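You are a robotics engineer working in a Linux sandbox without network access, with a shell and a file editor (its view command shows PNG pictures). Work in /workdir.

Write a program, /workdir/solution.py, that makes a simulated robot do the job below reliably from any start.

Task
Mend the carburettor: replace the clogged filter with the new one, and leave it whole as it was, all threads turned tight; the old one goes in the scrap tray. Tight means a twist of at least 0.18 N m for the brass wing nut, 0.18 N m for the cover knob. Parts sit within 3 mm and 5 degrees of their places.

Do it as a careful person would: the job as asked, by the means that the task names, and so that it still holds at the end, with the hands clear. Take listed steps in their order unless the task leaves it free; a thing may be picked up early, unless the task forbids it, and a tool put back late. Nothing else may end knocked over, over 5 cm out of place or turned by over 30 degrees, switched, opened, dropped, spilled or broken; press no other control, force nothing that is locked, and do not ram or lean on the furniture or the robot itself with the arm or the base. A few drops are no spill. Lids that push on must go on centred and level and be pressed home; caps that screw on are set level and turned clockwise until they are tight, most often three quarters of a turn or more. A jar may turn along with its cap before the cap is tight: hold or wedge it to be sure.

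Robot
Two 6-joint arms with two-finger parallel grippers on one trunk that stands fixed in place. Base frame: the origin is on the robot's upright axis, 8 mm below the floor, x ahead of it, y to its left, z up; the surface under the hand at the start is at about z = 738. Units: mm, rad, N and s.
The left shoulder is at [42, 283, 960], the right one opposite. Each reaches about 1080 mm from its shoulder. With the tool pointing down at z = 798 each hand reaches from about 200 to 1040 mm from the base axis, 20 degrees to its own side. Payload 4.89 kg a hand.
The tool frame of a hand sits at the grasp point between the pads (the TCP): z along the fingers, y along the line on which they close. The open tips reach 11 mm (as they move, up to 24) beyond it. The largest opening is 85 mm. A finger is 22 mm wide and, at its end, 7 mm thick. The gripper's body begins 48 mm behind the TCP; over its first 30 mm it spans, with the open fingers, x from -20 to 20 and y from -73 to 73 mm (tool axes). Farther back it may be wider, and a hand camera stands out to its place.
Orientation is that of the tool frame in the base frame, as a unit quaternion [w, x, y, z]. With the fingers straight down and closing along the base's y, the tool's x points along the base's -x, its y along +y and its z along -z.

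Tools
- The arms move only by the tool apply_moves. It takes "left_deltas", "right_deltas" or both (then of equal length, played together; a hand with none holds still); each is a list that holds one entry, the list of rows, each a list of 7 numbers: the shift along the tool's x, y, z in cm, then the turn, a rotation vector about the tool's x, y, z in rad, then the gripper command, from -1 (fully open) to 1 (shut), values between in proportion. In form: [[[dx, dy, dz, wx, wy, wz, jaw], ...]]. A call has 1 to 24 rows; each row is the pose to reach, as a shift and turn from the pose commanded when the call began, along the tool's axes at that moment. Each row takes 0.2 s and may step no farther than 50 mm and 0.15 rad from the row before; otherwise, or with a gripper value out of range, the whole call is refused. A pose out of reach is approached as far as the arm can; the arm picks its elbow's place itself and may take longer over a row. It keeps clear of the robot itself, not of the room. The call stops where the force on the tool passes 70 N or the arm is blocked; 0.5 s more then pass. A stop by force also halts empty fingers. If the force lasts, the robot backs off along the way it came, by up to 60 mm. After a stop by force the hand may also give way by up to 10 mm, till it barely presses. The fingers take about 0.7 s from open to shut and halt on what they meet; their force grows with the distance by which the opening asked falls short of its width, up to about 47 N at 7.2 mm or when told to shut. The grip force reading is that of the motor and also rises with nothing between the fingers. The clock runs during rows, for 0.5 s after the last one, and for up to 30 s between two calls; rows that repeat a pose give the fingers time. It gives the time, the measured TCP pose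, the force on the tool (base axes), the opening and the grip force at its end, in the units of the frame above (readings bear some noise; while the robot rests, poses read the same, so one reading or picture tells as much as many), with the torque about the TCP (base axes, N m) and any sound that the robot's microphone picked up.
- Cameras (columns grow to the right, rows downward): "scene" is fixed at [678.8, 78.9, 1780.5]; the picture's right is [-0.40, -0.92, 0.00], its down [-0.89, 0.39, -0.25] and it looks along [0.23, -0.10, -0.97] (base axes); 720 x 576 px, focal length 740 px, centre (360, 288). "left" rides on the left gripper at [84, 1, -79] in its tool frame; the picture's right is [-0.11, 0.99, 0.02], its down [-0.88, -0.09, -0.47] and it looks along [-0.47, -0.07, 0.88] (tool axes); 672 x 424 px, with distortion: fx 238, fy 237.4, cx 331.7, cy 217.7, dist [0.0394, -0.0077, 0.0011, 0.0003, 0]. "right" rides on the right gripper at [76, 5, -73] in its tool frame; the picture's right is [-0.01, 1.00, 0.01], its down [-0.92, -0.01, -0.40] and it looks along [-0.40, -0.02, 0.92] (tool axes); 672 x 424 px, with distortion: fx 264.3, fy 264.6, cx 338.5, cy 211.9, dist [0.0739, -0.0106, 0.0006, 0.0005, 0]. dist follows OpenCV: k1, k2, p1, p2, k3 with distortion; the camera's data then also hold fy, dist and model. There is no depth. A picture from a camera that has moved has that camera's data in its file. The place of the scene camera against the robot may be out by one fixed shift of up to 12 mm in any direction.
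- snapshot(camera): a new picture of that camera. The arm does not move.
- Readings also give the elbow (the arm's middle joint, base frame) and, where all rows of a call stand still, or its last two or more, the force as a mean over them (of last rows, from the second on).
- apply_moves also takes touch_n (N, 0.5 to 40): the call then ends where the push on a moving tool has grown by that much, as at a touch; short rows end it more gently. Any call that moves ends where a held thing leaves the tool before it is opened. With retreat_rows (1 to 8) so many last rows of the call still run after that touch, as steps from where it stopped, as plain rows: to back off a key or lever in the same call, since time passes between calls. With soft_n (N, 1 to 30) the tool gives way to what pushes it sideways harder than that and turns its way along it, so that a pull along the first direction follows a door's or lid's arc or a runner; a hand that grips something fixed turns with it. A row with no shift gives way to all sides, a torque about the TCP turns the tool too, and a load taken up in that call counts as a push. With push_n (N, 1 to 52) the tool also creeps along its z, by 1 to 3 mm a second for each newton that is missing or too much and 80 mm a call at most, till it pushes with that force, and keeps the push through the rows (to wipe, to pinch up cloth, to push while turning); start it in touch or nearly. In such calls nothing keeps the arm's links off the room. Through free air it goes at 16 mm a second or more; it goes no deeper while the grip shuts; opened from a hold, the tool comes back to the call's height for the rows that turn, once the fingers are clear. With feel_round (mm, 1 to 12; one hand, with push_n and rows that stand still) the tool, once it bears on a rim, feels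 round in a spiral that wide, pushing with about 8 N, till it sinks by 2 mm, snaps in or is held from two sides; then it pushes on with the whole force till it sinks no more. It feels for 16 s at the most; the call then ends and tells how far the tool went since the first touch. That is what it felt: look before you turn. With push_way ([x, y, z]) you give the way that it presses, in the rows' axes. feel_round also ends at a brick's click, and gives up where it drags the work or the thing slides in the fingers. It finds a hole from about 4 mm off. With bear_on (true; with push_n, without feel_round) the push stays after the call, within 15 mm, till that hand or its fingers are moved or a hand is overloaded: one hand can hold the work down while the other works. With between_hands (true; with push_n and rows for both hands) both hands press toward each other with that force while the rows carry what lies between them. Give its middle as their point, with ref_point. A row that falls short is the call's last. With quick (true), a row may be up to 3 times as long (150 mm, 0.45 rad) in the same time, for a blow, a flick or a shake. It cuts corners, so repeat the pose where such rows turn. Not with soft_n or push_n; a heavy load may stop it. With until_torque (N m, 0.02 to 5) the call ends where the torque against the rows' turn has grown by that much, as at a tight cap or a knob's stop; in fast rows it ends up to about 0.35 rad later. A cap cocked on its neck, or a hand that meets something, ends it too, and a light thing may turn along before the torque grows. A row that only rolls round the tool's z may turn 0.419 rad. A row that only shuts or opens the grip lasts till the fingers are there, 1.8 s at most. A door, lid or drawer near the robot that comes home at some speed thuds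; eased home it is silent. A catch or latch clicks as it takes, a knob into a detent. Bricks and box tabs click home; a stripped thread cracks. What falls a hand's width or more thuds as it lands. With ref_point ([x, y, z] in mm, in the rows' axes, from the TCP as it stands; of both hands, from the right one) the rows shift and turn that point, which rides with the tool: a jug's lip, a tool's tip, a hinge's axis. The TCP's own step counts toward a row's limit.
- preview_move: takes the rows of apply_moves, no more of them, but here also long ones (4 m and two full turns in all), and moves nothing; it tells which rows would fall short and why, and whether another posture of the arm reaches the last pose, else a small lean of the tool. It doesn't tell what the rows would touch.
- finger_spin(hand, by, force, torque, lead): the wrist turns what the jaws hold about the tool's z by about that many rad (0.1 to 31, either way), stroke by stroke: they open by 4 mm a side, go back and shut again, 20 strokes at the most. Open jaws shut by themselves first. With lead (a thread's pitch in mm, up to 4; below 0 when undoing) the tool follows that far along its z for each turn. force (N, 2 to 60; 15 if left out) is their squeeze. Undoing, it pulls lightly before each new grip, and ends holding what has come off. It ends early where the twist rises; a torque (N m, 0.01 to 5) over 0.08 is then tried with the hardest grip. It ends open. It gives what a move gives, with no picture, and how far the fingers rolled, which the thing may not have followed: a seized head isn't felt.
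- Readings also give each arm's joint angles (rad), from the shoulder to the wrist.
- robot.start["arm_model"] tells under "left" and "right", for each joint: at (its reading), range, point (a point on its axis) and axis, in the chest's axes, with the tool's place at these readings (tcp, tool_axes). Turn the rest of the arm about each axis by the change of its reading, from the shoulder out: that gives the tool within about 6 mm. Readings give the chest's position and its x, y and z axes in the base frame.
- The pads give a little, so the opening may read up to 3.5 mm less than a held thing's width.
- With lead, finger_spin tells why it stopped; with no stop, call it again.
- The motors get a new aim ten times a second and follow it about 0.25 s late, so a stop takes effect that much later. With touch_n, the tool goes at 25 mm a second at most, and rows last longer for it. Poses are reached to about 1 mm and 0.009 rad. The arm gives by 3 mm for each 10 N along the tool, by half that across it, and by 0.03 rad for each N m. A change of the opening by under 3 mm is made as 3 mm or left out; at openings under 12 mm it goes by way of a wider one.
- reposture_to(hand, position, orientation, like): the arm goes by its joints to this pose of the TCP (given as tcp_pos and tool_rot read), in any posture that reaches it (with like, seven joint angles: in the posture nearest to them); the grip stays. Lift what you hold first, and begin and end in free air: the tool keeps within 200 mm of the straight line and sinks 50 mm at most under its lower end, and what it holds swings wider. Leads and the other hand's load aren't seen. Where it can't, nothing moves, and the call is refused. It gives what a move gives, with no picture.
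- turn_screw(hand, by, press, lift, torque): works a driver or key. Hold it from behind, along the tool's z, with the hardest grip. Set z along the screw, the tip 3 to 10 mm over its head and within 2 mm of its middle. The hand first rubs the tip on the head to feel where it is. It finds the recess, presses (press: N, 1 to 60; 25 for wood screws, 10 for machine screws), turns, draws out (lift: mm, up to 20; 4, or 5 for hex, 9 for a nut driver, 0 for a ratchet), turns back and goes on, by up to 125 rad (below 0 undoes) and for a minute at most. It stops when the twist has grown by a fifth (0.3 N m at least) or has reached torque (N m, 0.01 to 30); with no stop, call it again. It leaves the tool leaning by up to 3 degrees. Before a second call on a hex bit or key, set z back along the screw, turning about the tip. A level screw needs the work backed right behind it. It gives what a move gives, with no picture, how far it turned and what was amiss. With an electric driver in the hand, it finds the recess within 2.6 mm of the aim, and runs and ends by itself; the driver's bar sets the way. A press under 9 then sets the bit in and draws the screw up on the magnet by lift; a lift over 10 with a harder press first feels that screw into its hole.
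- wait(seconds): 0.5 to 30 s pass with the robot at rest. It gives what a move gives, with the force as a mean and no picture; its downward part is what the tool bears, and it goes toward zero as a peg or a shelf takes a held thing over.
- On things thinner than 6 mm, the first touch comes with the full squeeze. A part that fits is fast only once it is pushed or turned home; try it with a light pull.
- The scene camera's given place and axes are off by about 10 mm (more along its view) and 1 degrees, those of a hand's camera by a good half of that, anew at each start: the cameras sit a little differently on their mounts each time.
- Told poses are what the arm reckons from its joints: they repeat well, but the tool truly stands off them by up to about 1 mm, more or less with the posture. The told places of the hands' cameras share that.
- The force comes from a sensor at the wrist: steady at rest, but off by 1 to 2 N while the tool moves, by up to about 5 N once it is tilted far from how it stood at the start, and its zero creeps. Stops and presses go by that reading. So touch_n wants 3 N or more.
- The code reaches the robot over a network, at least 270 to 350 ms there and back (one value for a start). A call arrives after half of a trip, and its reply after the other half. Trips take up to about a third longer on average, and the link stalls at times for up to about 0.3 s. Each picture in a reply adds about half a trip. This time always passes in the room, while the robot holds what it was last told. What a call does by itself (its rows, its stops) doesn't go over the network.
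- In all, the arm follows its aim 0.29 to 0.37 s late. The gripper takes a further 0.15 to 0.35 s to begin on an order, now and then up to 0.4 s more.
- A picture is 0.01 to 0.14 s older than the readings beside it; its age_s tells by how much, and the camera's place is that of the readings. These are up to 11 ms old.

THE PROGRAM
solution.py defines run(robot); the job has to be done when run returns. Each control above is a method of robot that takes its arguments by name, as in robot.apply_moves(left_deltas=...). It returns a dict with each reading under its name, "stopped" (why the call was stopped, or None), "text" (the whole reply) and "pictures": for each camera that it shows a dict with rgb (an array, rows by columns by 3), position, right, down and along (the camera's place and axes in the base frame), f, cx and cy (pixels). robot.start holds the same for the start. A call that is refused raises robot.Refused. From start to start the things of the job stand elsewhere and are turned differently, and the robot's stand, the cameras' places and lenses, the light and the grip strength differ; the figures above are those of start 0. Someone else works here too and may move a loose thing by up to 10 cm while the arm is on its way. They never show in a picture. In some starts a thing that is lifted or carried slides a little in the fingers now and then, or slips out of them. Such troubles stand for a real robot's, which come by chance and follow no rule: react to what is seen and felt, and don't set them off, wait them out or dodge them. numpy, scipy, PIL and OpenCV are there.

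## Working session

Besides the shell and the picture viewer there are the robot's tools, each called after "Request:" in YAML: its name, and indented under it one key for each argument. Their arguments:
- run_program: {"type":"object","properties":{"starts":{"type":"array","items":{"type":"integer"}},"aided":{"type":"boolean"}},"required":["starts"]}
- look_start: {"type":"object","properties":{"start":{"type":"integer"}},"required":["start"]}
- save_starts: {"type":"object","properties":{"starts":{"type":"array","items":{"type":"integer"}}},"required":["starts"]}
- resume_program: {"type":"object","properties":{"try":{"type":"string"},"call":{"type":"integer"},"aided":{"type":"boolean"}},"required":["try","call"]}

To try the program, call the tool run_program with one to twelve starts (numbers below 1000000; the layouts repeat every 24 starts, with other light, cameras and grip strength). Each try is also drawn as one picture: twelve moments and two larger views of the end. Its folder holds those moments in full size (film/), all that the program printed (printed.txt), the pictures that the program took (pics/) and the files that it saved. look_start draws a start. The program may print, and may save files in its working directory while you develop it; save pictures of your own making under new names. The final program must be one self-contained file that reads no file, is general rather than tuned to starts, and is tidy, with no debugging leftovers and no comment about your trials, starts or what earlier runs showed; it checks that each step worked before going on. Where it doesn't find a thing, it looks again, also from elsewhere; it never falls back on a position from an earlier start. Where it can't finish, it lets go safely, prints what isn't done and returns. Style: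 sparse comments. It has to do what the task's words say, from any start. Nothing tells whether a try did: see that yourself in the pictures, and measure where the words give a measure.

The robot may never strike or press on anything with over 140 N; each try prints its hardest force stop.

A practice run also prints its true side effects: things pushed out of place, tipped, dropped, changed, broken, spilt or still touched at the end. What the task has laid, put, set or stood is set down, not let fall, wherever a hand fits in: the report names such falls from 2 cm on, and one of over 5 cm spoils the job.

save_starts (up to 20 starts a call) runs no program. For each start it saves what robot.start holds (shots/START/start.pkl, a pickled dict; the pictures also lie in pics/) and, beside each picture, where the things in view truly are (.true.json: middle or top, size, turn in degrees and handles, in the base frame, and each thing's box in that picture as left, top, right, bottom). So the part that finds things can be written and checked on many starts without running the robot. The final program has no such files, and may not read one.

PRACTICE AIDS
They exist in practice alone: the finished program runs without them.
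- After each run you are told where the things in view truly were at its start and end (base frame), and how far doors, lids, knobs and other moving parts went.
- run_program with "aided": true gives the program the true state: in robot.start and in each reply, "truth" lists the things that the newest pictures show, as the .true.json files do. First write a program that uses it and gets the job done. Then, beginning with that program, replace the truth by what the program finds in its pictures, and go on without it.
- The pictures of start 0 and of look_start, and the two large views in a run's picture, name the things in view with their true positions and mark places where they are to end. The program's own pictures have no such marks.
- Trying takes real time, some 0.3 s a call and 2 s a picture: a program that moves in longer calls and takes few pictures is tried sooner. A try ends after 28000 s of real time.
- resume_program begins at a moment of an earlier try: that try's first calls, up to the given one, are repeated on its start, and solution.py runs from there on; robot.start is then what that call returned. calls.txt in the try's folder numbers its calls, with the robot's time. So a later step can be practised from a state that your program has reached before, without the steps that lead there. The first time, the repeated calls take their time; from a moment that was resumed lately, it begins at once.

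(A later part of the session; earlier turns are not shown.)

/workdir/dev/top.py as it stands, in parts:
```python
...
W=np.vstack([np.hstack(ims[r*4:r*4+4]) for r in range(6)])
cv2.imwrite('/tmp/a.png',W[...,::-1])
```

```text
   #53 t77 r  n7 [ 31.69 263.17  -5.21  -0.12  -0.25   0.27  -1.  ]  p [867.2, -165.9, 943.0] q6 -2.74 F [0.9, 0.7, 0.1] M [-0.09, 0.15, -0.07] g 85.1 0.1 
   #54 t78 r  n4 [ 91.12 -49.63  49.12   0.     0.2    0.    -1.  ]  p [977.1, -141.4, 922.7] q6 -2.744 F [1.3, 0.6, 0.7] M [-0.05, 0.23, -0.09] g 85.1 0.0 
   #55 snap right own (shot 20)
   #56 t80 r  n4 [-43.15   0.    78.98   0.     0.     0.    -1.  ]  p [977.3, -140.9, 832.6] q6 -2.744 F [1.2, 0.7, 1.2] M [-0.06, 0.25, -0.09] g 85.1 0.0 
   #57 snap right own (shot 21)
   #58 t82 r  n3 [  -3.25   14.06 -115.72    0.      0.      0.     -1.  ]  p [917.1, -141.3, 932.3] q6 -2.73 F [1.7, -0.1, 0.8] M [0.03, 0.3, -0.05] g 85.1 0.0 
   #59 t88 l  n23 [-382.07  -32.19   97.      0.42    0.07   -2.79   -1.  ]  p [902.1, 348.5, 943.7] q6 2.724 F [-1.1, 1.2, 0.0] M [-0.18, -0.15, -0.03] g 85.1 0.1 
   #60 t89 l  n3 [ 41.66 -14.82  33.82  -0.     0.2    0.    -1.  ]  p [954.0, 346.6, 922.3] q6 2.744 F [-1.1, 1.0, -0.5] M [-0.16, -0.17, -0.04] g 85.1 0.0 
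   #61 snap left own (shot 22)
   #62 t91 l  n4 [-43.15   0.    78.98   0.     0.     0.    -1.  ]  p [953.8, 346.3, 832.8] q6 2.744 F [-1.3, 1.1, 0.5] M [-0.16, -0.13, -0.06] g 85.1 0.2 
   #63 snap left own (shot 23)
   #64 t93 l  n3 [  -1.97   19.12 -115.02    0.      0.      0.     -1.  ]  p [893.4, 346.8, 932.6] q6 2.735 F [-1.2, 1.4, -0.3] M [-0.2, -0.19, -0.08] g 85.1 0.0 
   #65 snap scene end (shot 24)

start 17: the program ran to its end; ended at 100 s after 64 calls; force stops 0; side effects: none; picture: runs/019_start17/film.png
truly, at the start (base frame, mm): mower carburettor middle [909.0, 231.0, 791.0], turned -53.0 degrees; new filter middle [790.0, 398.0, 749.0], turned -140.0 degrees; air filter cover middle [909.0, 231.0, 809.0], turned -53.0 degrees; cover knob middle [909.0, 231.0, 855.0], turned -53.0 degrees; scrap tray top [1016.0, -29.0, 729.0], turned -110.0 degrees; air cleaner board middle [996.0, 500.0, 730.0], turned -108.0 degrees
truly, at the end (base frame, mm): mower carburettor middle [909.0, 231.0, 791.0], turned -53.0 degrees; new filter middle [790.0, 398.0, 749.0], turned -140.0 degrees; air filter cover middle [909.0, 231.0, 809.0], turned -53.0 degrees; cover knob middle [909.0, 231.0, 855.0], turned -53.0 degrees; scrap tray top [1016.0, -29.0, 729.0], turned -110.0 degrees; scrap tray middle [1016.0, -29.0, 739.0], turned -110.0 degrees; air cleaner board middle [996.0, 500.0, 730.0], turned -108.0 degrees; air cleaner leaflet middle [1230.0, 218.0, 858.0], turned -88.0 degrees
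.0] g 85.2 0.0 
   #42 t66 r  n15 [-236.64  494.17  106.      0.      0.     -0.52   -1.  ]  p [756.9, 114.5, 935.2] q6 -0.014 F [-0.2, 0.3, -0.4] M [-0.04, -0.05, 0.01] g 85.2 0.0 
   #43 snap right cal2 (shot 16)
   #44 t68 r  n4 [-91.14  12.58  20.    -0.    -0.35  -0.01  -1.  ]  p [829.4, 170.4, 915.5] q6 -0.009 F [-0.3, 1.4, -0.1] M [-0.2, -0.05, -0.05] g 85.2 0.1 
   #45 snap right cal2 (shot 17)
   #46 t70 r  n3 [ 91.33 -12.27 -33.34  -0.     0.35  -0.    -1.  ]  p [752.5, 110.7, 915.7] q6 -0.024 F [0.6, 0.2, -0.4] M [-0.03, 0.1, 0.0] g 85.2 0.0 
   #47 t74 r  n13 [-9.92  1.25  0.    0.    0.   -1.4  -1.  ]  p [760.1, 117.2, 915.9] q6 -1.428 F [0.0, 0.6, -0.6] M [-0.09, -0.01, 0.01] g 85.2 0.1 
   #48 snap right cal2 (shot 18)
   #49 t76 r  n4 [ 0.   0.   0.   0.   0.  -1.3 -1. ]  p [760.0, 117.1, 915.7] q6 -2.73 F [-0.2, 0.2, -0.3] M [-0.03, -0.02, 0.0] g 85.2 0.2 
   #50 t78 r  n6 [ 94.46 -60.17   0.     0.01   0.55  -0.05  -1.  ]  p [849.5, 185.2, 914.9] q6 -2.761 F [0.0, 2.2, -0.5] M [-0.3, -0.03, -0.13] g 85.2 0.1 
   #51 snap right cal2 (shot 19)
   #52 t81 r  n7 [-23.19 269.78 -50.58  -0.11  -0.25   0.25  -1.  ]  p [840.0, -88.9, 946.0] q6 -2.745 F [0.3, 1.6, -0.6] M [-0.23, 0.02, -0.05] g 85.2 0.0 
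   #53 t83 r  n5 [113.6  -58.81  56.08  -0.     0.2   -0.    -1.  ]  p [971.9, -47.1, 925.4] q6 -2.749 F [0.1, 2.1, -0.6] M [-0.28, -0.03, -0.11] g 85.2 0.1 
   #54 snap right own (shot 20)
   #55 t85 r  n4 [-35.54  -4.98  83.14   0.     0.     0.    -1.  ]  p [980.7, -43.3, 836.1] q6 -2.749 F [0.9, 2.3, -0.8] M [-0.31, 0.06, -0.11] g 85.2 0.1 
   #56 snap right own (shot 21)
   #57 t88 r  n3 [  -4.24    7.98 -116.27    0.      0.      0.     -1.  ]  p [920.9, -43.0, 936.0] q6 -2.73 F [0.2, 1.9, -0.7] M [-0.27, -0.01, -0.09] g 85.2 0.1 
   #58 t94 l  n24 [-240.     18.     95.      0.43    0.05   -2.87   -1.  ]  p [759.9, 398.4, 944.4] q6 2.717 F [0.4, -0.1, 0.3] M [-0.03, 0.03, -0.04] g 85.2 0.0 
   #59 t95 l  n3 [21.95 -7.05 27.72 -0.    0.2  -0.   -1.  ]  p [790.0, 398.3, 925.1] q6 2.728 F [0.7, 0.0, 0.6] M [-0.04, 0.09, -0.05] g 85.2 0.1 
   #60 snap left own (shot 22)
   #61 t97 l  n4 [-43.15   0.    78.98   0.     0.     0.    -1.  ]  p [789.4, 398.1, 835.3] q6 2.728 F [1.2, 0.3, 0.8] M [-0.06, 0.13, -0.09] g 85.2 0.1 
   #62 snap left own (shot 23)
   #63 t100 l  n3 [  -3.24   14.1  -115.72    0.      0.      0.     -1.  ]  p [729.8, 398.3, 934.2] q6 2.705 F [1.1, -0.1, 0.3] M [-0.02, 0.1, -0.04] g 85.2 0.1 
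   #64 snap scene end (shot 24)

start 18: the program ran to its end; ended at 103 s after 64 calls; force stops 0; side effects: none; picture: runs/019_start18/film.png
truly, at the start (base frame, mm): mower carburettor middle [871.0, 108.0, 793.0], turned -70.0 degrees; new filter middle [984.0, 360.0, 758.0], turned 101.0 degrees; air filter cover middle [871.0, 108.0, 813.0], turned -70.0 degrees; cover knob middle [871.0, 108.0, 862.0], turned -150.0 degrees; scrap tray top [1031.0, -115.0, 727.0], turned -136.0 degrees
truly, at the end (base frame, mm): mower carburettor middle [871.0, 108.0, 793.0], turned -70.0 degrees; new filter middle [984.0, 360.0, 758.0], turned 101.0 degrees; air filter cover middle [871.0, 108.0, 813.0], turned -70.0 degrees; cover knob middle [871.0, 108.0, 862.0], turned -150.0 degrees; scrap tray top [1031.0, -115.0, 727.0], turned -136.0 degrees; scrap tray middle [1031.0, -115.0, 737.0], turned -136.0 degrees; air cleaner board middle [968.0, 427.0, 728.0], turned -93.0 degrees; air cleaner leaflet middle [1266.0, 136.0, 856.0], turned -89.0 degrees
 85.1 0.0 
   #42 t68 r  n15 [-273.9   437.8    99.      0.      0.     -0.42   -1.  ]  p [793.6, 58.3, 940.5] q6 0.002 F [0.1, -0.5, 0.1] M [0.07, 0.01, 0.0] g 85.1 0.0 
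   #43 snap right cal2 (shot 16)
   #44 t70 r  n4 [-90.92  14.05  20.    -0.    -0.35  -0.01  -1.  ]  p [870.3, 108.3, 920.6] q6 0.005 F [-1.3, -0.8, 0.6] M [0.09, -0.12, 0.0] g 85.1 0.0 
   #45 snap right cal2 (shot 17)
   #46 t72 r  n3 [ 89.31 -13.29 -32.6   -0.     0.35  -0.    -1.  ]  p [790.6, 56.5, 920.7] q6 -0.012 F [0.8, 0.0, 0.5] M [0.01, 0.14, -0.01] g 85.1 0.0 
   #47 t76 r  n13 [-9.9   1.38  0.    0.    0.   -1.4  -1.  ]  p [799.2, 61.4, 920.8] q6 -1.412 F [-0.3, -0.6, 0.5] M [0.09, -0.04, 0.01] g 85.1 0.2 
   #48 snap right cal2 (shot 18)
   #49 t78 r  n4 [ 0.   0.   0.   0.   0.  -1.3 -1. ]  p [798.9, 61.3, 921.2] q6 -2.71 F [-0.1, 0.3, 0.6] M [-0.04, -0.02, -0.01] g 85.1 0.0 
   #50 t80 r  n6 [ 71.91 -47.17   0.     0.01   0.55  -0.05  -1.  ]  p [870.4, 108.6, 921.1] q6 -2.749 F [-2.6, -1.2, 1.5] M [0.13, -0.22, 0.08] g 85.1 0.1 
   #51 snap right cal2 (shot 19)
   #52 t84 r  n7 [ -4.84 265.52 -29.94  -0.11  -0.25   0.24  -1.  ]  p [863.4, -157.8, 943.9] q6 -2.752 F [-1.1, -0.4, 0.7] M [0.05, -0.12, 0.04] g 85.1 0.0 
   #53 t86 r  n5 [113.07 -61.53  55.91  -0.     0.2   -0.    -1.  ]  p [998.9, -125.0, 923.9] q6 -2.747 F [-1.7, -1.1, 1.4] M [0.14, -0.13, 0.1] g 85.1 0.0 
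   #54 snap right own (shot 20)
   #55 t88 r  n4 [-35.55  -5.    83.13   0.     0.     0.    -1.  ]  p [1007.9, -122.0, 833.8] q6 -2.747 F [-2.0, -0.9, 1.9] M [0.16, -0.12, 0.1] g 85.1 0.1 
   #56 snap right own (shot 21)
   #57 t90 r  n3 [  -3.45   13.05 -115.83    0.      0.      0.     -1.  ]  p [948.1, -122.8, 933.1] q6 -2.733 F [-1.6, -1.4, 1.6] M [0.17, -0.08, 0.12] g 85.1 0.0 
   #58 t96 l  n23 [-382.11  -16.63   96.      0.42    0.07   -2.8    -1.  ]  p [902.1, 363.1, 944.5] q6 2.717 F [0.0, -0.2, -0.4] M [0.01, -0.01, -0.03] g 85.1 0.0 
   #59 t97 l  n4 [ 69.55 -21.87  42.45  -0.     0.2   -0.    -1.  ]  p [983.6, 360.2, 923.9] q6 2.74 F [-1.1, -1.7, -0.3] M [0.21, -0.16, 0.08] g 85.1 0.1 
   #60 snap left own (shot 22)
   #61 t100 l  n4 [-43.15   0.    78.98   0.     0.     0.    -1.  ]  p [983.9, 360.2, 833.9] q6 2.74 F [-0.5, -0.8, 0.0] M [0.09, -0.07, 0.02] g 85.1 0.0 
   #62 snap left own (shot 23)
   #63 t102 l  n3 [  -2.18   18.37 -115.14    0.      0.      0.     -1.  ]  p [923.4, 360.6, 933.1] q6 2.731 F [-0.5, -0.4, -1.2] M [0.04, -0.15, -0.01] g 85.1 0.1 
   #64 snap scene end (shot 24)

start 19: the program ran to its end; ended at 98 s after 65 calls; force stops 0; side effects: none; picture: runs/019_start19/film.png
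truly, at the start (base frame, mm): mower carburettor middle [815.0, -95.0, 790.0], turned -72.0 degrees; new filter middle [873.0, 117.0, 755.0], turned 168.0 degrees; air filter cover middle [815.0, -95.0, 810.0], turned -72.0 degrees; cover knob middle [815.0, -95.0, 858.0], turned -72.0 degrees; scrap tray top [859.0, -389.0, 725.0], turned -110.0 degrees
truly, at the end (base frame, mm): mower carburettor middle [815.0, -95.0, 790.0], turned -72.0 degrees; new filter middle [873.0, 117.0, 755.0], turned 168.0 degrees; air filter cover middle [815.0, -95.0, 810.0], turned -72.0 degrees; cover knob middle [815.0, -95.0, 858.0], turned -72.0 degrees; scrap tray top [859.0, -389.0, 725.0], turned -110.0 degrees; scrap tray middle [859.0, -389.0, 735.0], turned -110.0 degrees; air cleaner board middle [924.0, 134.0, 725.0], turned -67.0 degrees; air cleaner leaflet middle [1184.0, -237.0, 853.0], turned -99.0 degrees
.3, 0.7] M [-0.03, 0.1, 0.0] g 85.2 0.1 
   #43 snap left cal2 (shot 16)
   #44 t68 l  n4 [-88.8  -14.64  20.     0.    -0.35   0.02  -1.  ]  p [814.7, -95.0, 918.7] q6 0.002 F [-0.2, -0.3, 0.5] M [0.04, 0.0, 0.03] g 85.2 0.1 
   #45 snap left cal2 (shot 17)
   #46 t70 l  n3 [ 39.03   6.16 -14.25   0.     0.35   0.    -1.  ]  p [779.7, -71.5, 918.2] q6 -0.005 F [1.0, 0.4, 0.2] M [-0.05, 0.14, 0.0] g 85.2 0.0 
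   #47 t72 l  n4 [ 0.   0.   0.   0.   0.  -1.4 -1. ]  p [779.8, -71.6, 918.3] q6 1.398 F [0.1, -0.3, 0.7] M [0.04, 0.01, -0.01] g 85.2 0.0 
   #48 t73 l  n2 [ -0.24 -10.     0.     0.     0.    -0.    -1.  ]  p [788.4, -77.2, 917.5] q6 1.398 F [0.3, -0.1, 0.1] M [0.01, 0.03, -0.02] g 85.2 0.1 
   #49 snap left cal2 (shot 18)
   #50 t76 l  n4 [ 0.   0.   0.   0.   0.  -1.3 -1. ]  p [788.3, -77.0, 917.6] q6 2.691 F [0.3, 0.3, 0.1] M [-0.05, 0.04, 0.0] g 85.2 0.1 
   #51 t78 l  n6 [30.62 -9.29  0.    0.01  0.55 -0.05 -1.  ]  p [814.6, -95.2, 918.4] q6 2.745 F [-0.6, -0.6, 0.3] M [0.07, -0.06, 0.08] g 85.2 0.1 
   #52 snap left cal2 (shot 19)
   #53 t80 l  n6 [-107.05 -161.92  -92.61    0.1    -0.25   -0.23   -1.  ]  p [843.0, 117.4, 941.3] q6 2.735 F [0.6, -0.6, 0.7] M [0.1, 0.09, 0.02] g 85.2 0.0 
   #54 t82 l  n3 [ 17.85 -16.77  26.46  -0.     0.2    0.    -1.  ]  p [872.8, 117.2, 920.9] q6 2.738 F [-0.5, -1.4, 0.3] M [0.17, -0.06, 0.12] g 85.2 0.1 
   #55 snap left own (shot 20)
   #56 t84 l  n4 [-43.15   0.    78.98   0.     0.     0.    -1.  ]  p [872.7, 116.7, 831.3] q6 2.738 F [-0.2, -0.8, 1.1] M [0.13, 0.03, 0.08] g 85.2 0.1 
   #57 snap left own (shot 21)
   #58 t86 l  n3 [   4.29   33.54 -111.61    0.      0.      0.     -1.  ]  p [813.4, 116.8, 931.1] q6 2.751 F [0.7, -0.5, -0.1] M [0.04, 0.09, 0.01] g 85.2 0.1 
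   #59 t92 r  n22 [-309.     -9.     99.      0.39    0.1    -2.59   -1.  ]  p [828.7, -388.8, 941.2] q6 -2.733 F [-1.3, -0.2, 0.0] M [0.03, -0.16, 0.02] g 84.8 0.0 
   #60 t93 r  n3 [ 18.94 -14.94  26.8    0.     0.2    0.    -1.  ]  p [858.6, -388.6, 920.6] q6 -2.735 F [-1.5, -0.3, 0.7] M [0.07, -0.11, 0.06] g 84.8 0.1 
   #61 snap right own (shot 22)
   #62 t96 r  n4 [-43.15   0.    78.98   0.     0.     0.    -1.  ]  p [858.9, -388.8, 830.9] q6 -2.735 F [-1.6, -0.3, 0.2] M [0.06, -0.14, 0.07] g 84.8 0.1 
   #63 snap right own (shot 23)
   #64 t98 r  n3 [   2.28   29.87 -112.7     0.      0.      0.     -1.  ]  p [799.0, -389.5, 930.1] q6 -2.742 F [-1.5, -0.6, -0.3] M [0.08, -0.14, 0.07] g 84.8 0.1 
   #65 snap scene end (shot 24)

start 20: the program ran to its end; ended at 101 s after 65 calls; force stops 0; side effects: none; picture: runs/019_start20/film.png
truly, at the start (base frame, mm): mower carburettor middle [861.0, -9.0, 792.0], turned -110.0 degrees; new filter middle [879.0, 200.0, 755.0], turned -42.0 degrees; air filter cover middle [861.0, -9.0, 812.0], turned -110.0 degrees; cover knob middle [861.0, -9.0, 864.0], turned -132.0 degrees; scrap tray top [910.0, -268.0, 725.0], turned -127.0 degrees; air cleaner board middle [941.0, 256.0, 725.0], turned -77.0 degrees
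truly, at the end (base frame, mm): mower carburettor middle [861.0, -9.0, 792.0], turned -110.0 degrees; new filter middle [879.0, 200.0, 755.0], turned -42.0 degrees; air filter cover middle [861.0, -9.0, 812.0], turned -110.0 degrees; cover knob middle [861.0, -9.0, 864.0], turned -132.0 degrees; scrap tray top [910.0, -268.0, 725.0], turned -127.0 degrees; scrap tray middle [910.0, -268.0, 734.0], turned -127.0 degrees; air cleaner board middle [941.0, 256.0, 725.0], turned -77.0 degrees; air cleaner leaflet middle [1196.0, -25.0, 853.0], turned -94.0 degrees
.8] M [0.0, -0.06, -0.01] g 85.2 0.1 
   #43 snap left cal2 (shot 16)
   #44 t70 l  n4 [-88.79 -14.73  20.     0.    -0.35   0.02  -1.  ]  p [860.0, -10.3, 922.9] q6 0.0 F [-0.4, 1.3, -0.3] M [-0.2, -0.04, -0.04] g 85.2 0.0 
   #45 snap left cal2 (shot 17)
   #46 t72 l  n3 [ 35.31   5.6  -12.89   0.     0.35   0.    -1.  ]  p [827.0, 8.5, 922.2] q6 -0.009 F [0.1, -0.3, 0.0] M [0.06, 0.02, -0.01] g 85.2 0.1 
   #47 t74 l  n4 [ 0.   0.   0.   0.   0.  -1.4 -1. ]  p [827.1, 8.5, 922.4] q6 1.393 F [0.0, -0.3, 0.9] M [0.05, 0.0, -0.01] g 85.2 0.1 
   #48 t75 l  n2 [ -0.23 -10.     0.     0.     0.     0.    -1.  ]  p [835.2, 3.4, 922.5] q6 1.393 F [-0.5, -0.3, 1.7] M [0.03, -0.07, 0.0] g 85.2 0.0 
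   #49 snap left cal2 (shot 18)
   #50 t78 l  n4 [ 0.   0.   0.   0.   0.  -1.3 -1. ]  p [835.3, 3.5, 922.6] q6 2.693 F [-0.6, -0.3, -0.1] M [0.03, -0.07, 0.0] g 85.2 0.0 
   #51 t80 l  n6 [26.8  -8.1   0.    0.01  0.55 -0.05 -1.  ]  p [860.4, -9.8, 923.0] q6 2.749 F [-1.7, 1.6, -1.0] M [-0.27, -0.24, 0.03] g 85.2 0.1 
   #52 snap left cal2 (shot 19)
   #53 t82 l  n6 [-117.18 -146.95  -94.13    0.1    -0.25   -0.22   -1.  ]  p [847.7, 199.6, 941.3] q6 2.731 F [-1.5, 0.2, 0.0] M [-0.02, -0.18, 0.02] g 85.2 0.1 
   #54 t84 l  n3 [ 19.3  -14.26  26.91  -0.     0.2    0.    -1.  ]  p [878.1, 198.6, 921.2] q6 2.74 F [-1.4, 0.6, -0.7] M [-0.12, -0.18, 0.04] g 85.2 0.1 
   #55 snap left own (shot 20)
   #56 t86 l  n4 [-43.15   0.    78.98   0.     0.     0.    -1.  ]  p [878.7, 198.8, 831.1] q6 2.74 F [-0.9, 1.5, -0.4] M [-0.21, -0.1, -0.03] g 85.2 0.1 
   #57 snap left own (shot 21)
   #58 t89 l  n3 [   1.62   28.52 -113.07    0.      0.      0.     -1.  ]  p [818.0, 199.7, 931.2] q6 2.744 F [-1.9, 1.0, -0.8] M [-0.18, -0.26, 0.03] g 85.2 0.0 
   #59 t94 r  n23 [-360.    112.     99.      0.41    0.08   -2.74   -1.  ]  p [880.3, -268.1, 941.3] q6 -2.726 F [-0.5, -1.0, 0.0] M [0.11, -0.1, 0.04] g 85.2 0.0 
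   #60 t96 r  n3 [ 20.81 -10.86  27.37   0.     0.2    0.    -1.  ]  p [910.2, -267.7, 920.4] q6 -2.742 F [-0.8, -1.0, 0.1] M [0.12, -0.12, 0.09] g 85.2 0.0 
   #61 snap right own (shot 22)
   #62 t98 r  n4 [-43.15   0.    78.98   0.     0.     0.    -1.  ]  p [910.1, -267.8, 831.2] q6 -2.742 F [-1.8, -0.8, 0.8] M [0.12, -0.21, 0.11] g 85.2 0.1 
   #63 snap right own (shot 23)
   #64 t100 r  n3 [  -1.14   21.72 -114.57    0.      0.      0.     -1.  ]  p [849.9, -267.9, 930.8] q6 -2.735 F [-1.0, -0.8, -0.7] M [0.08, -0.19, 0.05] g 85.2 0.1 
   #65 snap scene end (shot 24)

start 21: the program ran to its end; ended at 106 s after 64 calls; force stops 0; side effects: none; picture: runs/019_start21/film.png
truly, at the start (base frame, mm): mower carburettor middle [865.0, 68.0, 806.0], turned -111.0 degrees; new filter middle [840.0, 362.0, 766.0], turned 164.0 degrees; air filter cover middle [865.0, 68.0, 826.0], turned -111.0 degrees; cover knob middle [865.0, 68.0, 876.0], turned -111.0 degrees; scrap tray top [893.0, -168.0, 738.0], turned -105.0 degrees
truly, at the end (base frame, mm): mower carburettor middle [864.0, 68.0, 806.0], turned -111.0 degrees; new filter middle [840.0, 362.0, 766.0], turned 164.0 degrees; air filter cover middle [864.0, 68.0, 826.0], turned -111.0 degrees; cover knob middle [864.0, 68.0, 876.0], turned -111.0 degrees; scrap tray top [893.0, -168.0, 738.0], turned -105.0 degrees; scrap tray middle [893.0, -168.0, 749.0], turned -105.0 degrees; air cleaner board middle [979.0, 413.0, 738.0], turned -142.0 degrees; air cleaner leaflet middle [1203.0, 53.0, 866.0], turned -98.0 degrees
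-0.03, 0.11, 0.0] g 85.1 0.1 
   #42 t71 r  n14 [-268.04  401.34   85.      0.      0.     -0.39   -1.  ]  p [788.1, 21.3, 954.8] q6 0.0 F [-0.4, -0.5, 0.1] M [0.06, -0.05, 0.01] g 85.1 0.1 
   #43 snap right cal2 (shot 16)
   #44 t73 r  n4 [-88.88  14.17  20.    -0.    -0.35  -0.02  -1.  ]  p [865.2, 67.6, 935.5] q6 -0.003 F [-0.8, -0.4, 0.6] M [0.02, -0.07, -0.01] g 85.1 0.1 
   #45 snap right cal2 (shot 17)
   #46 t76 r  n3 [ 68.81 -10.53 -25.12   0.     0.35   0.    -1.  ]  p [802.5, 29.4, 935.6] q6 -0.016 F [-0.2, -0.2, -0.2] M [0.0, 0.01, 0.02] g 85.1 0.1 
   #47 t79 r  n13 [-9.9   1.42  0.    0.    0.   -1.4  -1.  ]  p [810.9, 34.4, 935.3] q6 -1.412 F [-0.5, -0.2, 0.2] M [0.0, -0.08, 0.02] g 85.1 0.1 
   #48 snap right cal2 (shot 18)
   #49 t82 r  n4 [ 0.   0.   0.   0.   0.  -1.3 -1. ]  p [810.9, 34.4, 935.3] q6 -2.714 F [-0.4, -0.6, 0.2] M [0.07, -0.07, 0.02] g 85.1 0.0 
   #50 t84 r  n6 [ 53.38 -35.31   0.     0.01   0.55  -0.05  -1.  ]  p [865.7, 67.2, 935.1] q6 -2.749 F [-0.7, 0.2, 1.0] M [-0.03, 0.02, 0.01] g 85.1 0.0 
   #51 snap right cal2 (shot 19)
   #52 t87 r  n6 [  6.1  235.97 -18.54  -0.11  -0.25   0.24  -1.  ]  p [863.3, -168.1, 954.8] q6 -2.728 F [-0.5, -0.1, 0.4] M [-0.01, -0.02, 0.02] g 85.1 0.0 
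   #53 t89 r  n3 [21.84 -7.49 27.69 -0.    0.2   0.   -1.  ]  p [893.3, -168.2, 934.5] q6 -2.744 F [-0.5, 0.0, 1.0] M [0.01, 0.02, 0.04] g 85.1 0.0 
   #54 snap right own (shot 20)
   #55 t91 r  n4 [-43.15   0.    78.98   0.     0.     0.    -1.  ]  p [893.5, -168.1, 844.6] q6 -2.744 F [-0.2, 0.0, 0.8] M [0.01, 0.03, 0.05] g 85.1 0.0 
   #56 snap right own (shot 21)
   #57 t93 r  n3 [  -3.04   14.98 -115.61    0.      0.      0.     -1.  ]  p [833.4, -168.2, 944.5] q6 -2.728 F [-0.4, 0.2, 0.8] M [-0.02, 0.02, 0.01] g 85.1 0.1 
   #58 t99 l  n23 [-290.    -18.     86.      0.43    0.06   -2.82   -1.  ]  p [810.0, 362.3, 954.2] q6 2.724 F [-0.8, 0.6, 1.0] M [-0.01, -0.09, 0.03] g 85.1 0.0 
   #59 t101 l  n3 [21.52 -8.68 27.59 -0.    0.2   0.   -1.  ]  p [840.3, 362.6, 934.0] q6 2.737 F [-1.7, 0.8, 1.3] M [0.01, -0.12, 0.08] g 85.1 0.2 
   #60 snap left own (shot 22)
   #61 t103 l  n4 [-43.15   0.    78.98   0.     0.     0.    -1.  ]  p [839.8, 362.4, 843.8] q6 2.737 F [-0.9, -0.1, 1.7] M [0.12, -0.01, 0.11] g 85.1 0.0 
   #62 snap left own (shot 23)
   #63 t105 l  n3 [  -2.46   17.37 -115.29    0.      0.      0.     -1.  ]  p [780.0, 361.5, 943.5] q6 2.723 F [-1.2, 0.4, 0.9] M [0.05, -0.08, 0.06] g 85.1 0.1 
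   #64 snap scene end (shot 24)
```

```bash
cd /workdir; cat > dev/data.py <<'EOF'
import pickle, glob, cv2, numpy as np
def load(d):
    S=pickle.load(open(d+'/shots.pkl','rb'))
    for s in S: s['pic']['rgb']=cv2.imdecode(s['pic'].pop('png'),1); s['dir']=d
    return S
def sheet(ims,cols=3,out='/tmp/a.png',scale=1.0,labels=None):
    ims=[cv2.resize(np.ascontiguousarray(i),None,fx=scale,fy=scale,interpolation=cv2.INTER_AREA if scale<1 else cv2.INTER_CUBIC) for i in ims]
    h=max(i.shape[0] for i in ims); w=max(i.shape[1] for i in ims)
    W=np.zeros((h*((len(ims)+cols-1)//cols),w*min(cols,len(ims)),3),'u1')
    for j,i in enumerate(ims):
        if i.ndim==2: i=np.dstack([i]*3)
        if labels: i=cv2.putText(i.copy(),str(labels[j]),(3,14),0,0.5,(0,255,255),1)
        W[(j//cols)*h:(j//cols)*h+i.shape[0],(j%cols)*w:(j%cols)*w+i.shape[1]]=i
    cv2.imwrite(out,W[...,::-1])
EOF
python - <<'EOF'
import sys; sys.path.insert(0,'dev')
from data import *
ims=[];L=[]
for d in sorted(glob.glob('runs/019*')):
    S=load(d)
    for k in (5,7,11):
        ims.append(S[k]['pic']['rgb'][30:330,186:486]); L.append(d[9:]+' %d'%k)
sheet(ims,6,labels=L)
EOF
grep -h "out of reach\|short" runs/019*/printed.txt | cut -c1-300 | head; grep "touch_n" runs/01[89]*/printed.txt | cut -c1-250
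```

```text
runs/018_start1/printed.txt:   #27 t38 l  n9 [ 0.  0. 17.  0.  0.  0.  1.] {'touch_n': 3} p [836.8, 160.5, 901.3] q6 0.003 F [-0.4, -0.2, 1.3] M [0.04, -0.01, 0.01] g 0.0 71.1 ["left joints allow a turn about the tool's z of: [2.967, -2.967]", "stopp
runs/019_start15/printed.txt:   #27 t39 r  n9 [ 0.  0. 17.  0.  0.  0.  1.] {'touch_n': 3} p [756.2, -43.3, 913.2] q6 0.0 F [-0.1, 0.1, 1.1] M [0.01, -0.03, 0.01] g 0.0 28.3 ["stopped in row 7 (right hand): the force on the tool changed by as much as
runs/019_start16/printed.txt:   #27 t37 l  n9 [ 0.  0. 17.  0.  0.  0.  1.] {'touch_n': 3} p [828.3, 96.8, 896.5] q6 0.002 F [0.2, 0.1, 1.2] M [-0.02, 0.02, 0.0] g 0.0 45.7 ["stopped in row 6 (left hand): the force on the tool changed by as much as w
runs/019_start17/printed.txt:   #27 t39 l  n9 [ 0.  0. 17.  0.  0.  0.  1.] {'touch_n': 3} p [909.3, 231.7, 886.4] q6 0.0 F [-0.2, 0.1, 1.0] M [-0.01, -0.06, 0.0] g 0.0 59.0 ["stopped in row 8 (left hand): the force on the tool changed by as much as 
runs/019_start18/printed.txt:   #27 t40 l  n9 [ 0.  0. 17.  0.  0.  0.  1.] {'touch_n': 3} p [870.6, 108.0, 894.9] q6 0.0 F [0.0, 0.2, 1.8] M [-0.02, 0.02, 0.01] g 0.0 44.6 ["stopped in row 7 (left hand): the force on the tool changed by as much as w
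runs/019_start19/printed.txt:   #27 t40 r  n9 [ 0.  0. 17.  0.  0.  0.  1.] {'touch_n': 3} p [815.2, -94.9, 890.6] q6 0.002 F [-0.3, 0.2, 0.6] M [-0.02, -0.05, 0.01] g 0.0 14.2 ["stopped in row 8 (right hand): the force on the tool changed by as much
runs/019_start2/printed.txt:   #27 t40 l  n9 [ 0.  0. 17.  0.  0.  0.  1.] {'touch_n': 3} p [864.2, 39.6, 893.5] q6 0.0 F [0.6, -0.3, 1.1] M [0.04, 0.08, 0.02] g 0.0 44.4 ["stopped in row 8 (left hand): the force on the tool changed by as much as was
runs/019_start20/printed.txt:   #27 t40 r  n9 [ 0.  0. 17.  0.  0. -0.  1.] {'touch_n': 3} p [861.1, -9.0, 897.3] q6 -0.002 F [-1.5, -0.4, 1.4] M [0.04, -0.19, -0.01] g 0.0 33.3 ["stopped in row 6 (right hand): the force on the tool changed by as muc
runs/019_start21/printed.txt:   #27 t42 l  n9 [ 0.  0. 17.  0.  0.  0.  1.] {'touch_n': 3} p [865.1, 67.8, 908.8] q6 0.002 F [0.7, 0.3, 1.2] M [-0.02, 0.08, -0.02] g 0.0 76.4 ["stopped in row 8 (left hand): the force on the tool changed by as much as
runs/019_start4/printed.txt:   #27 t40 l  n9 [ 0.  0. 17.  0.  0.  0.  1.] {'touch_n': 3} p [827.1, 27.9, 900.0] q6 0.002 F [0.2, 0.2, 1.5] M [0.0, 0.06, 0.02] g 0.0 67.8 ["stopped in row 8 (left hand): the force on the tool changed by as much as was
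runs/019_start7/printed.txt:   #27 t39 l  n9 [ 0.  0. 17.  0.  0.  0.  1.] {'touch_n': 3} p [831.5, 184.1, 902.2] q6 -0.003 F [-0.4, 0.1, 0.8] M [-0.01, -0.06, 0.01] g 0.0 73.8 ["stopped in row 6 (left hand): the force on the tool changed by as much 
runs/019_start8/printed.txt:   #27 t39 l  n9 [ 0.  0. 17.  0.  0.  0.  1.] {'touch_n': 3} p [804.4, 76.8, 919.5] q6 0.0 F [-1.3, 0.5, 0.7] M [-0.07, -0.15, 0.0] g 0.0 20.4 ["stopped in row 6 (left hand): the force on the tool changed by as much as wa
runs/019_start9/printed.txt:   #27 t40 l  n9 [ 0.  0. 17.  0.  0.  0.  1.] {'touch_n': 3} p [807.8, 90.0, 893.4] q6 0.0 F [0.4, -0.1, 1.0] M [0.03, 0.02, 0.0] g 0.0 20.8 ["stopped in row 7 (left hand): the force on the tool changed by as much as was 
```

View /tmp/a.png

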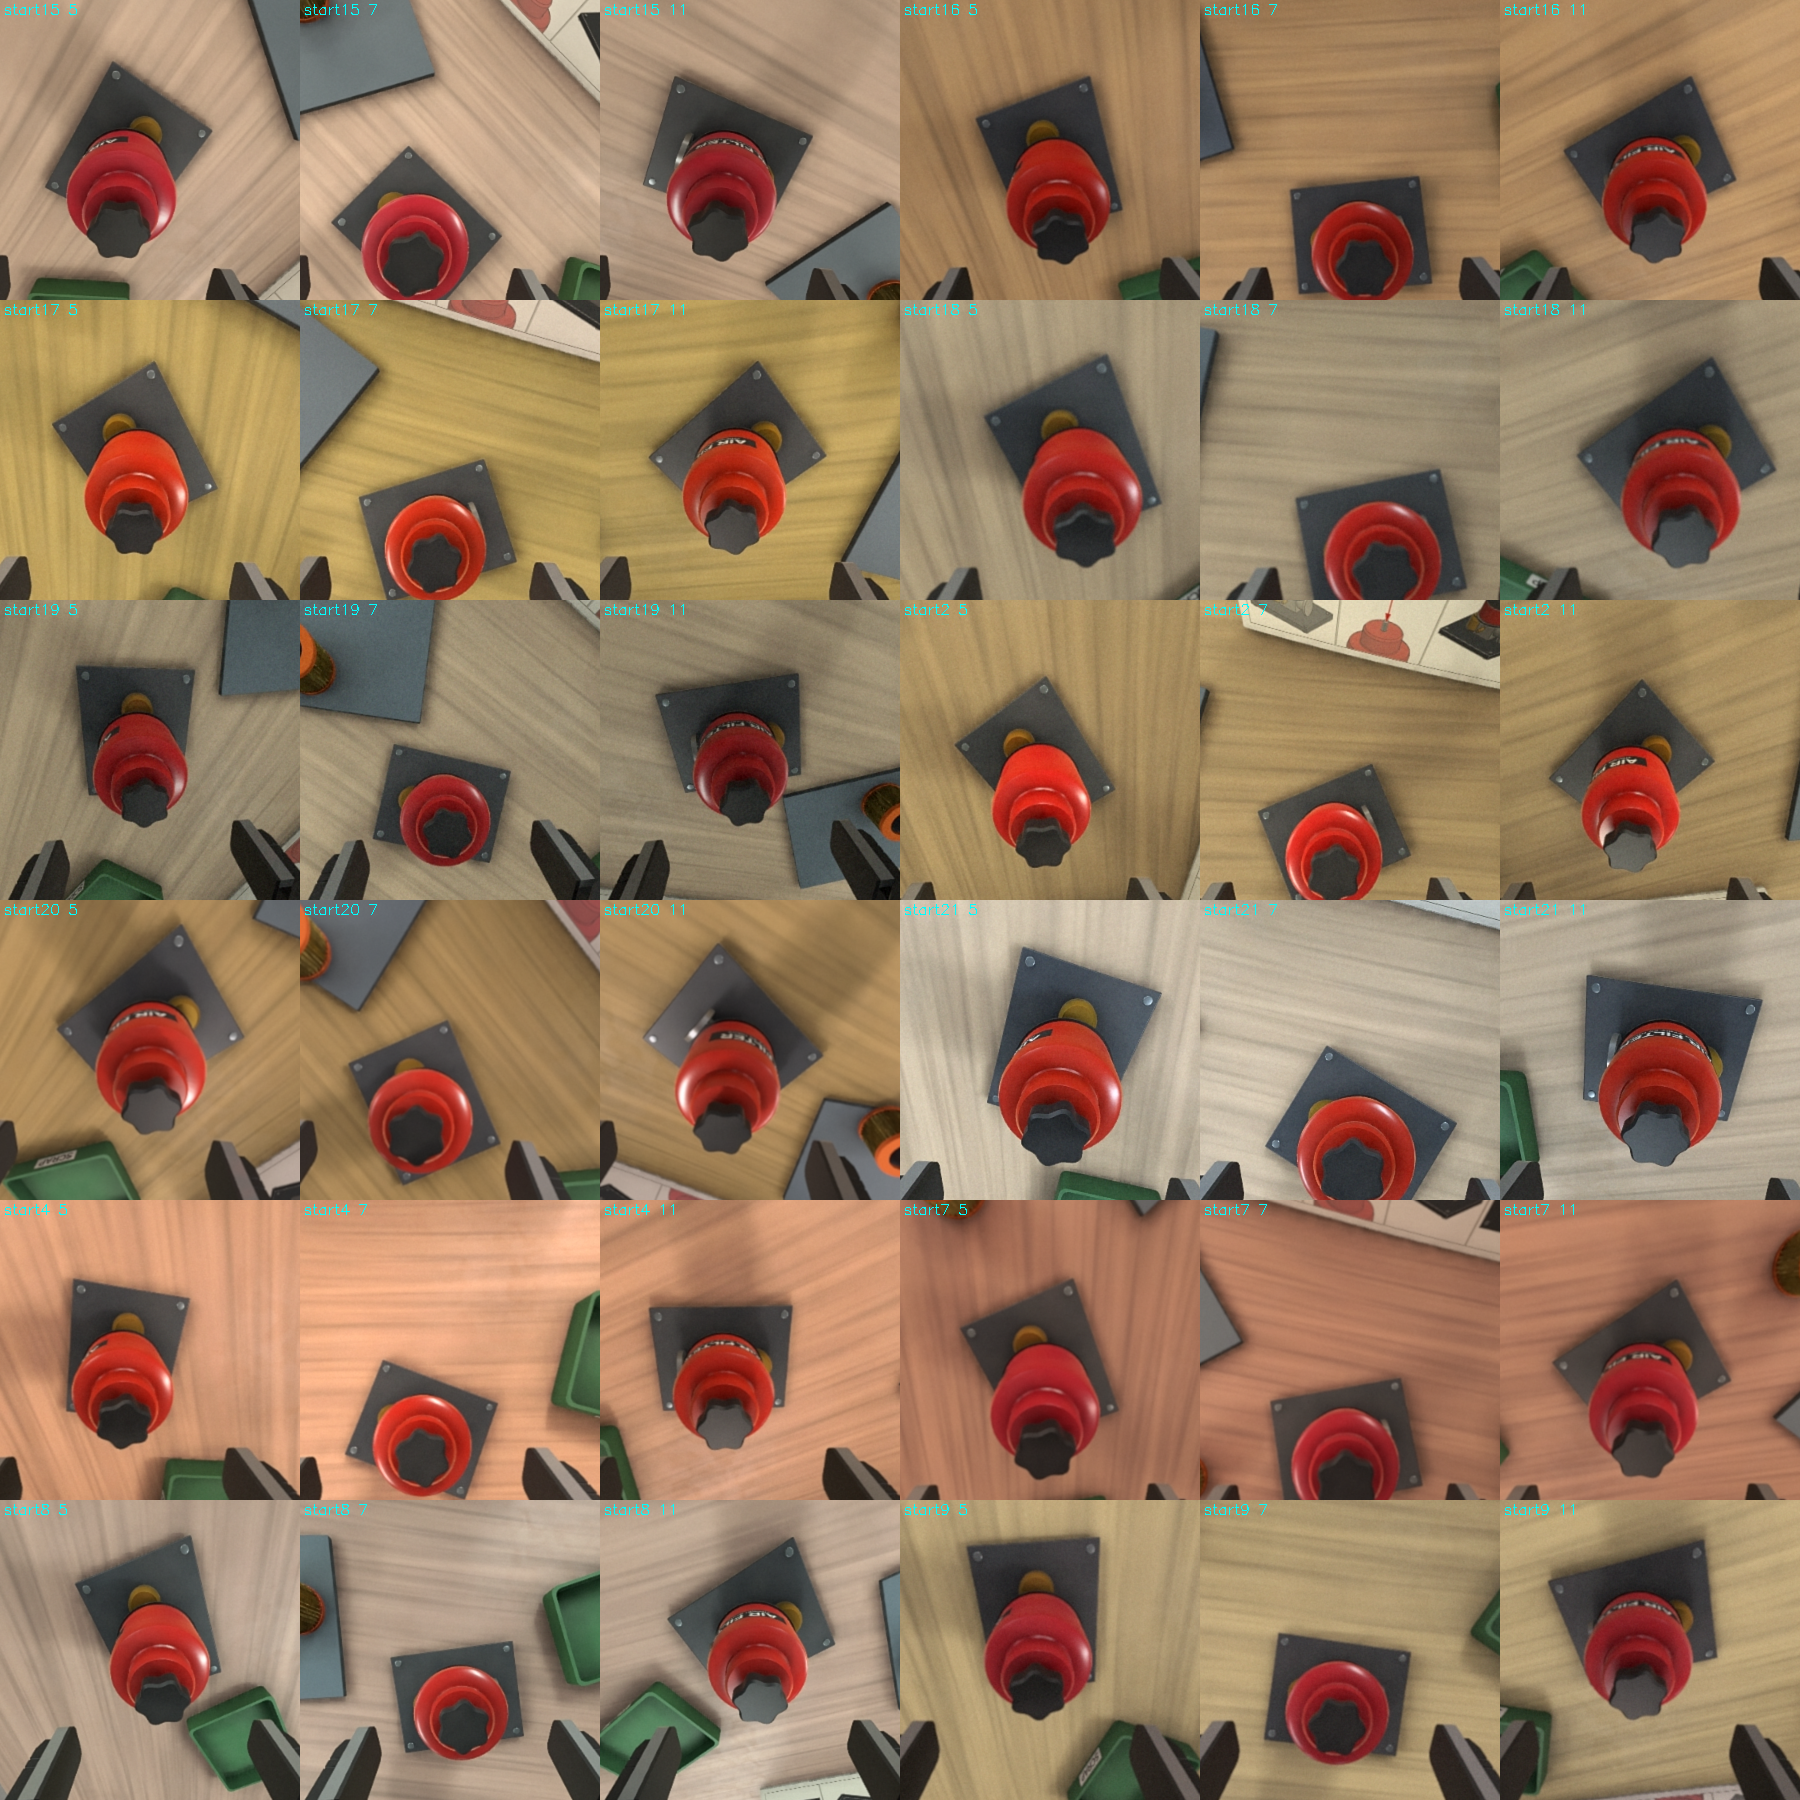

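```bash
cd /workdir && python - <<'EOF'
import sys; sys.path.insert(0,'dev')
from data import *
def crop(f,cx,cy,h):
    im=cv2.imread('runs/'+f)[...,::-1]
    im=cv2.copyMakeBorder(im,h,h,h,h,0)[cy:cy+2*h,cx:cx+2*h]
    return cv2.resize(im,(440,440),interpolation=cv2.INTER_CUBIC)
ims=[crop('006_start0/pics/101_left.png',540,153,50),crop('009_start0/pics/214_left.png',203,268,45),crop('009_start0/pics/214_left.png',349,243,35),
crop('008_start0/pics/154_left.png',480,270,75),crop('006_start0/pics/120_left.png',347,210,70),crop('006_start0/pics/120_left.png',342,110,90),
crop('006_start0/pics/108_left.png',353,265,60),crop('009_start0/pics/223_left.png',353,280,70),crop('010_start0/pics/271_left.png',347,200,90),
crop('010_start0/pics/271_left.png',575,130,95),crop('009_start0/pics/203_left.png',352,280,45),crop('005_start0/pics/074_left.png',353,282,50)]
sheet(ims,4)
EOF
```

```text
(no output)
```

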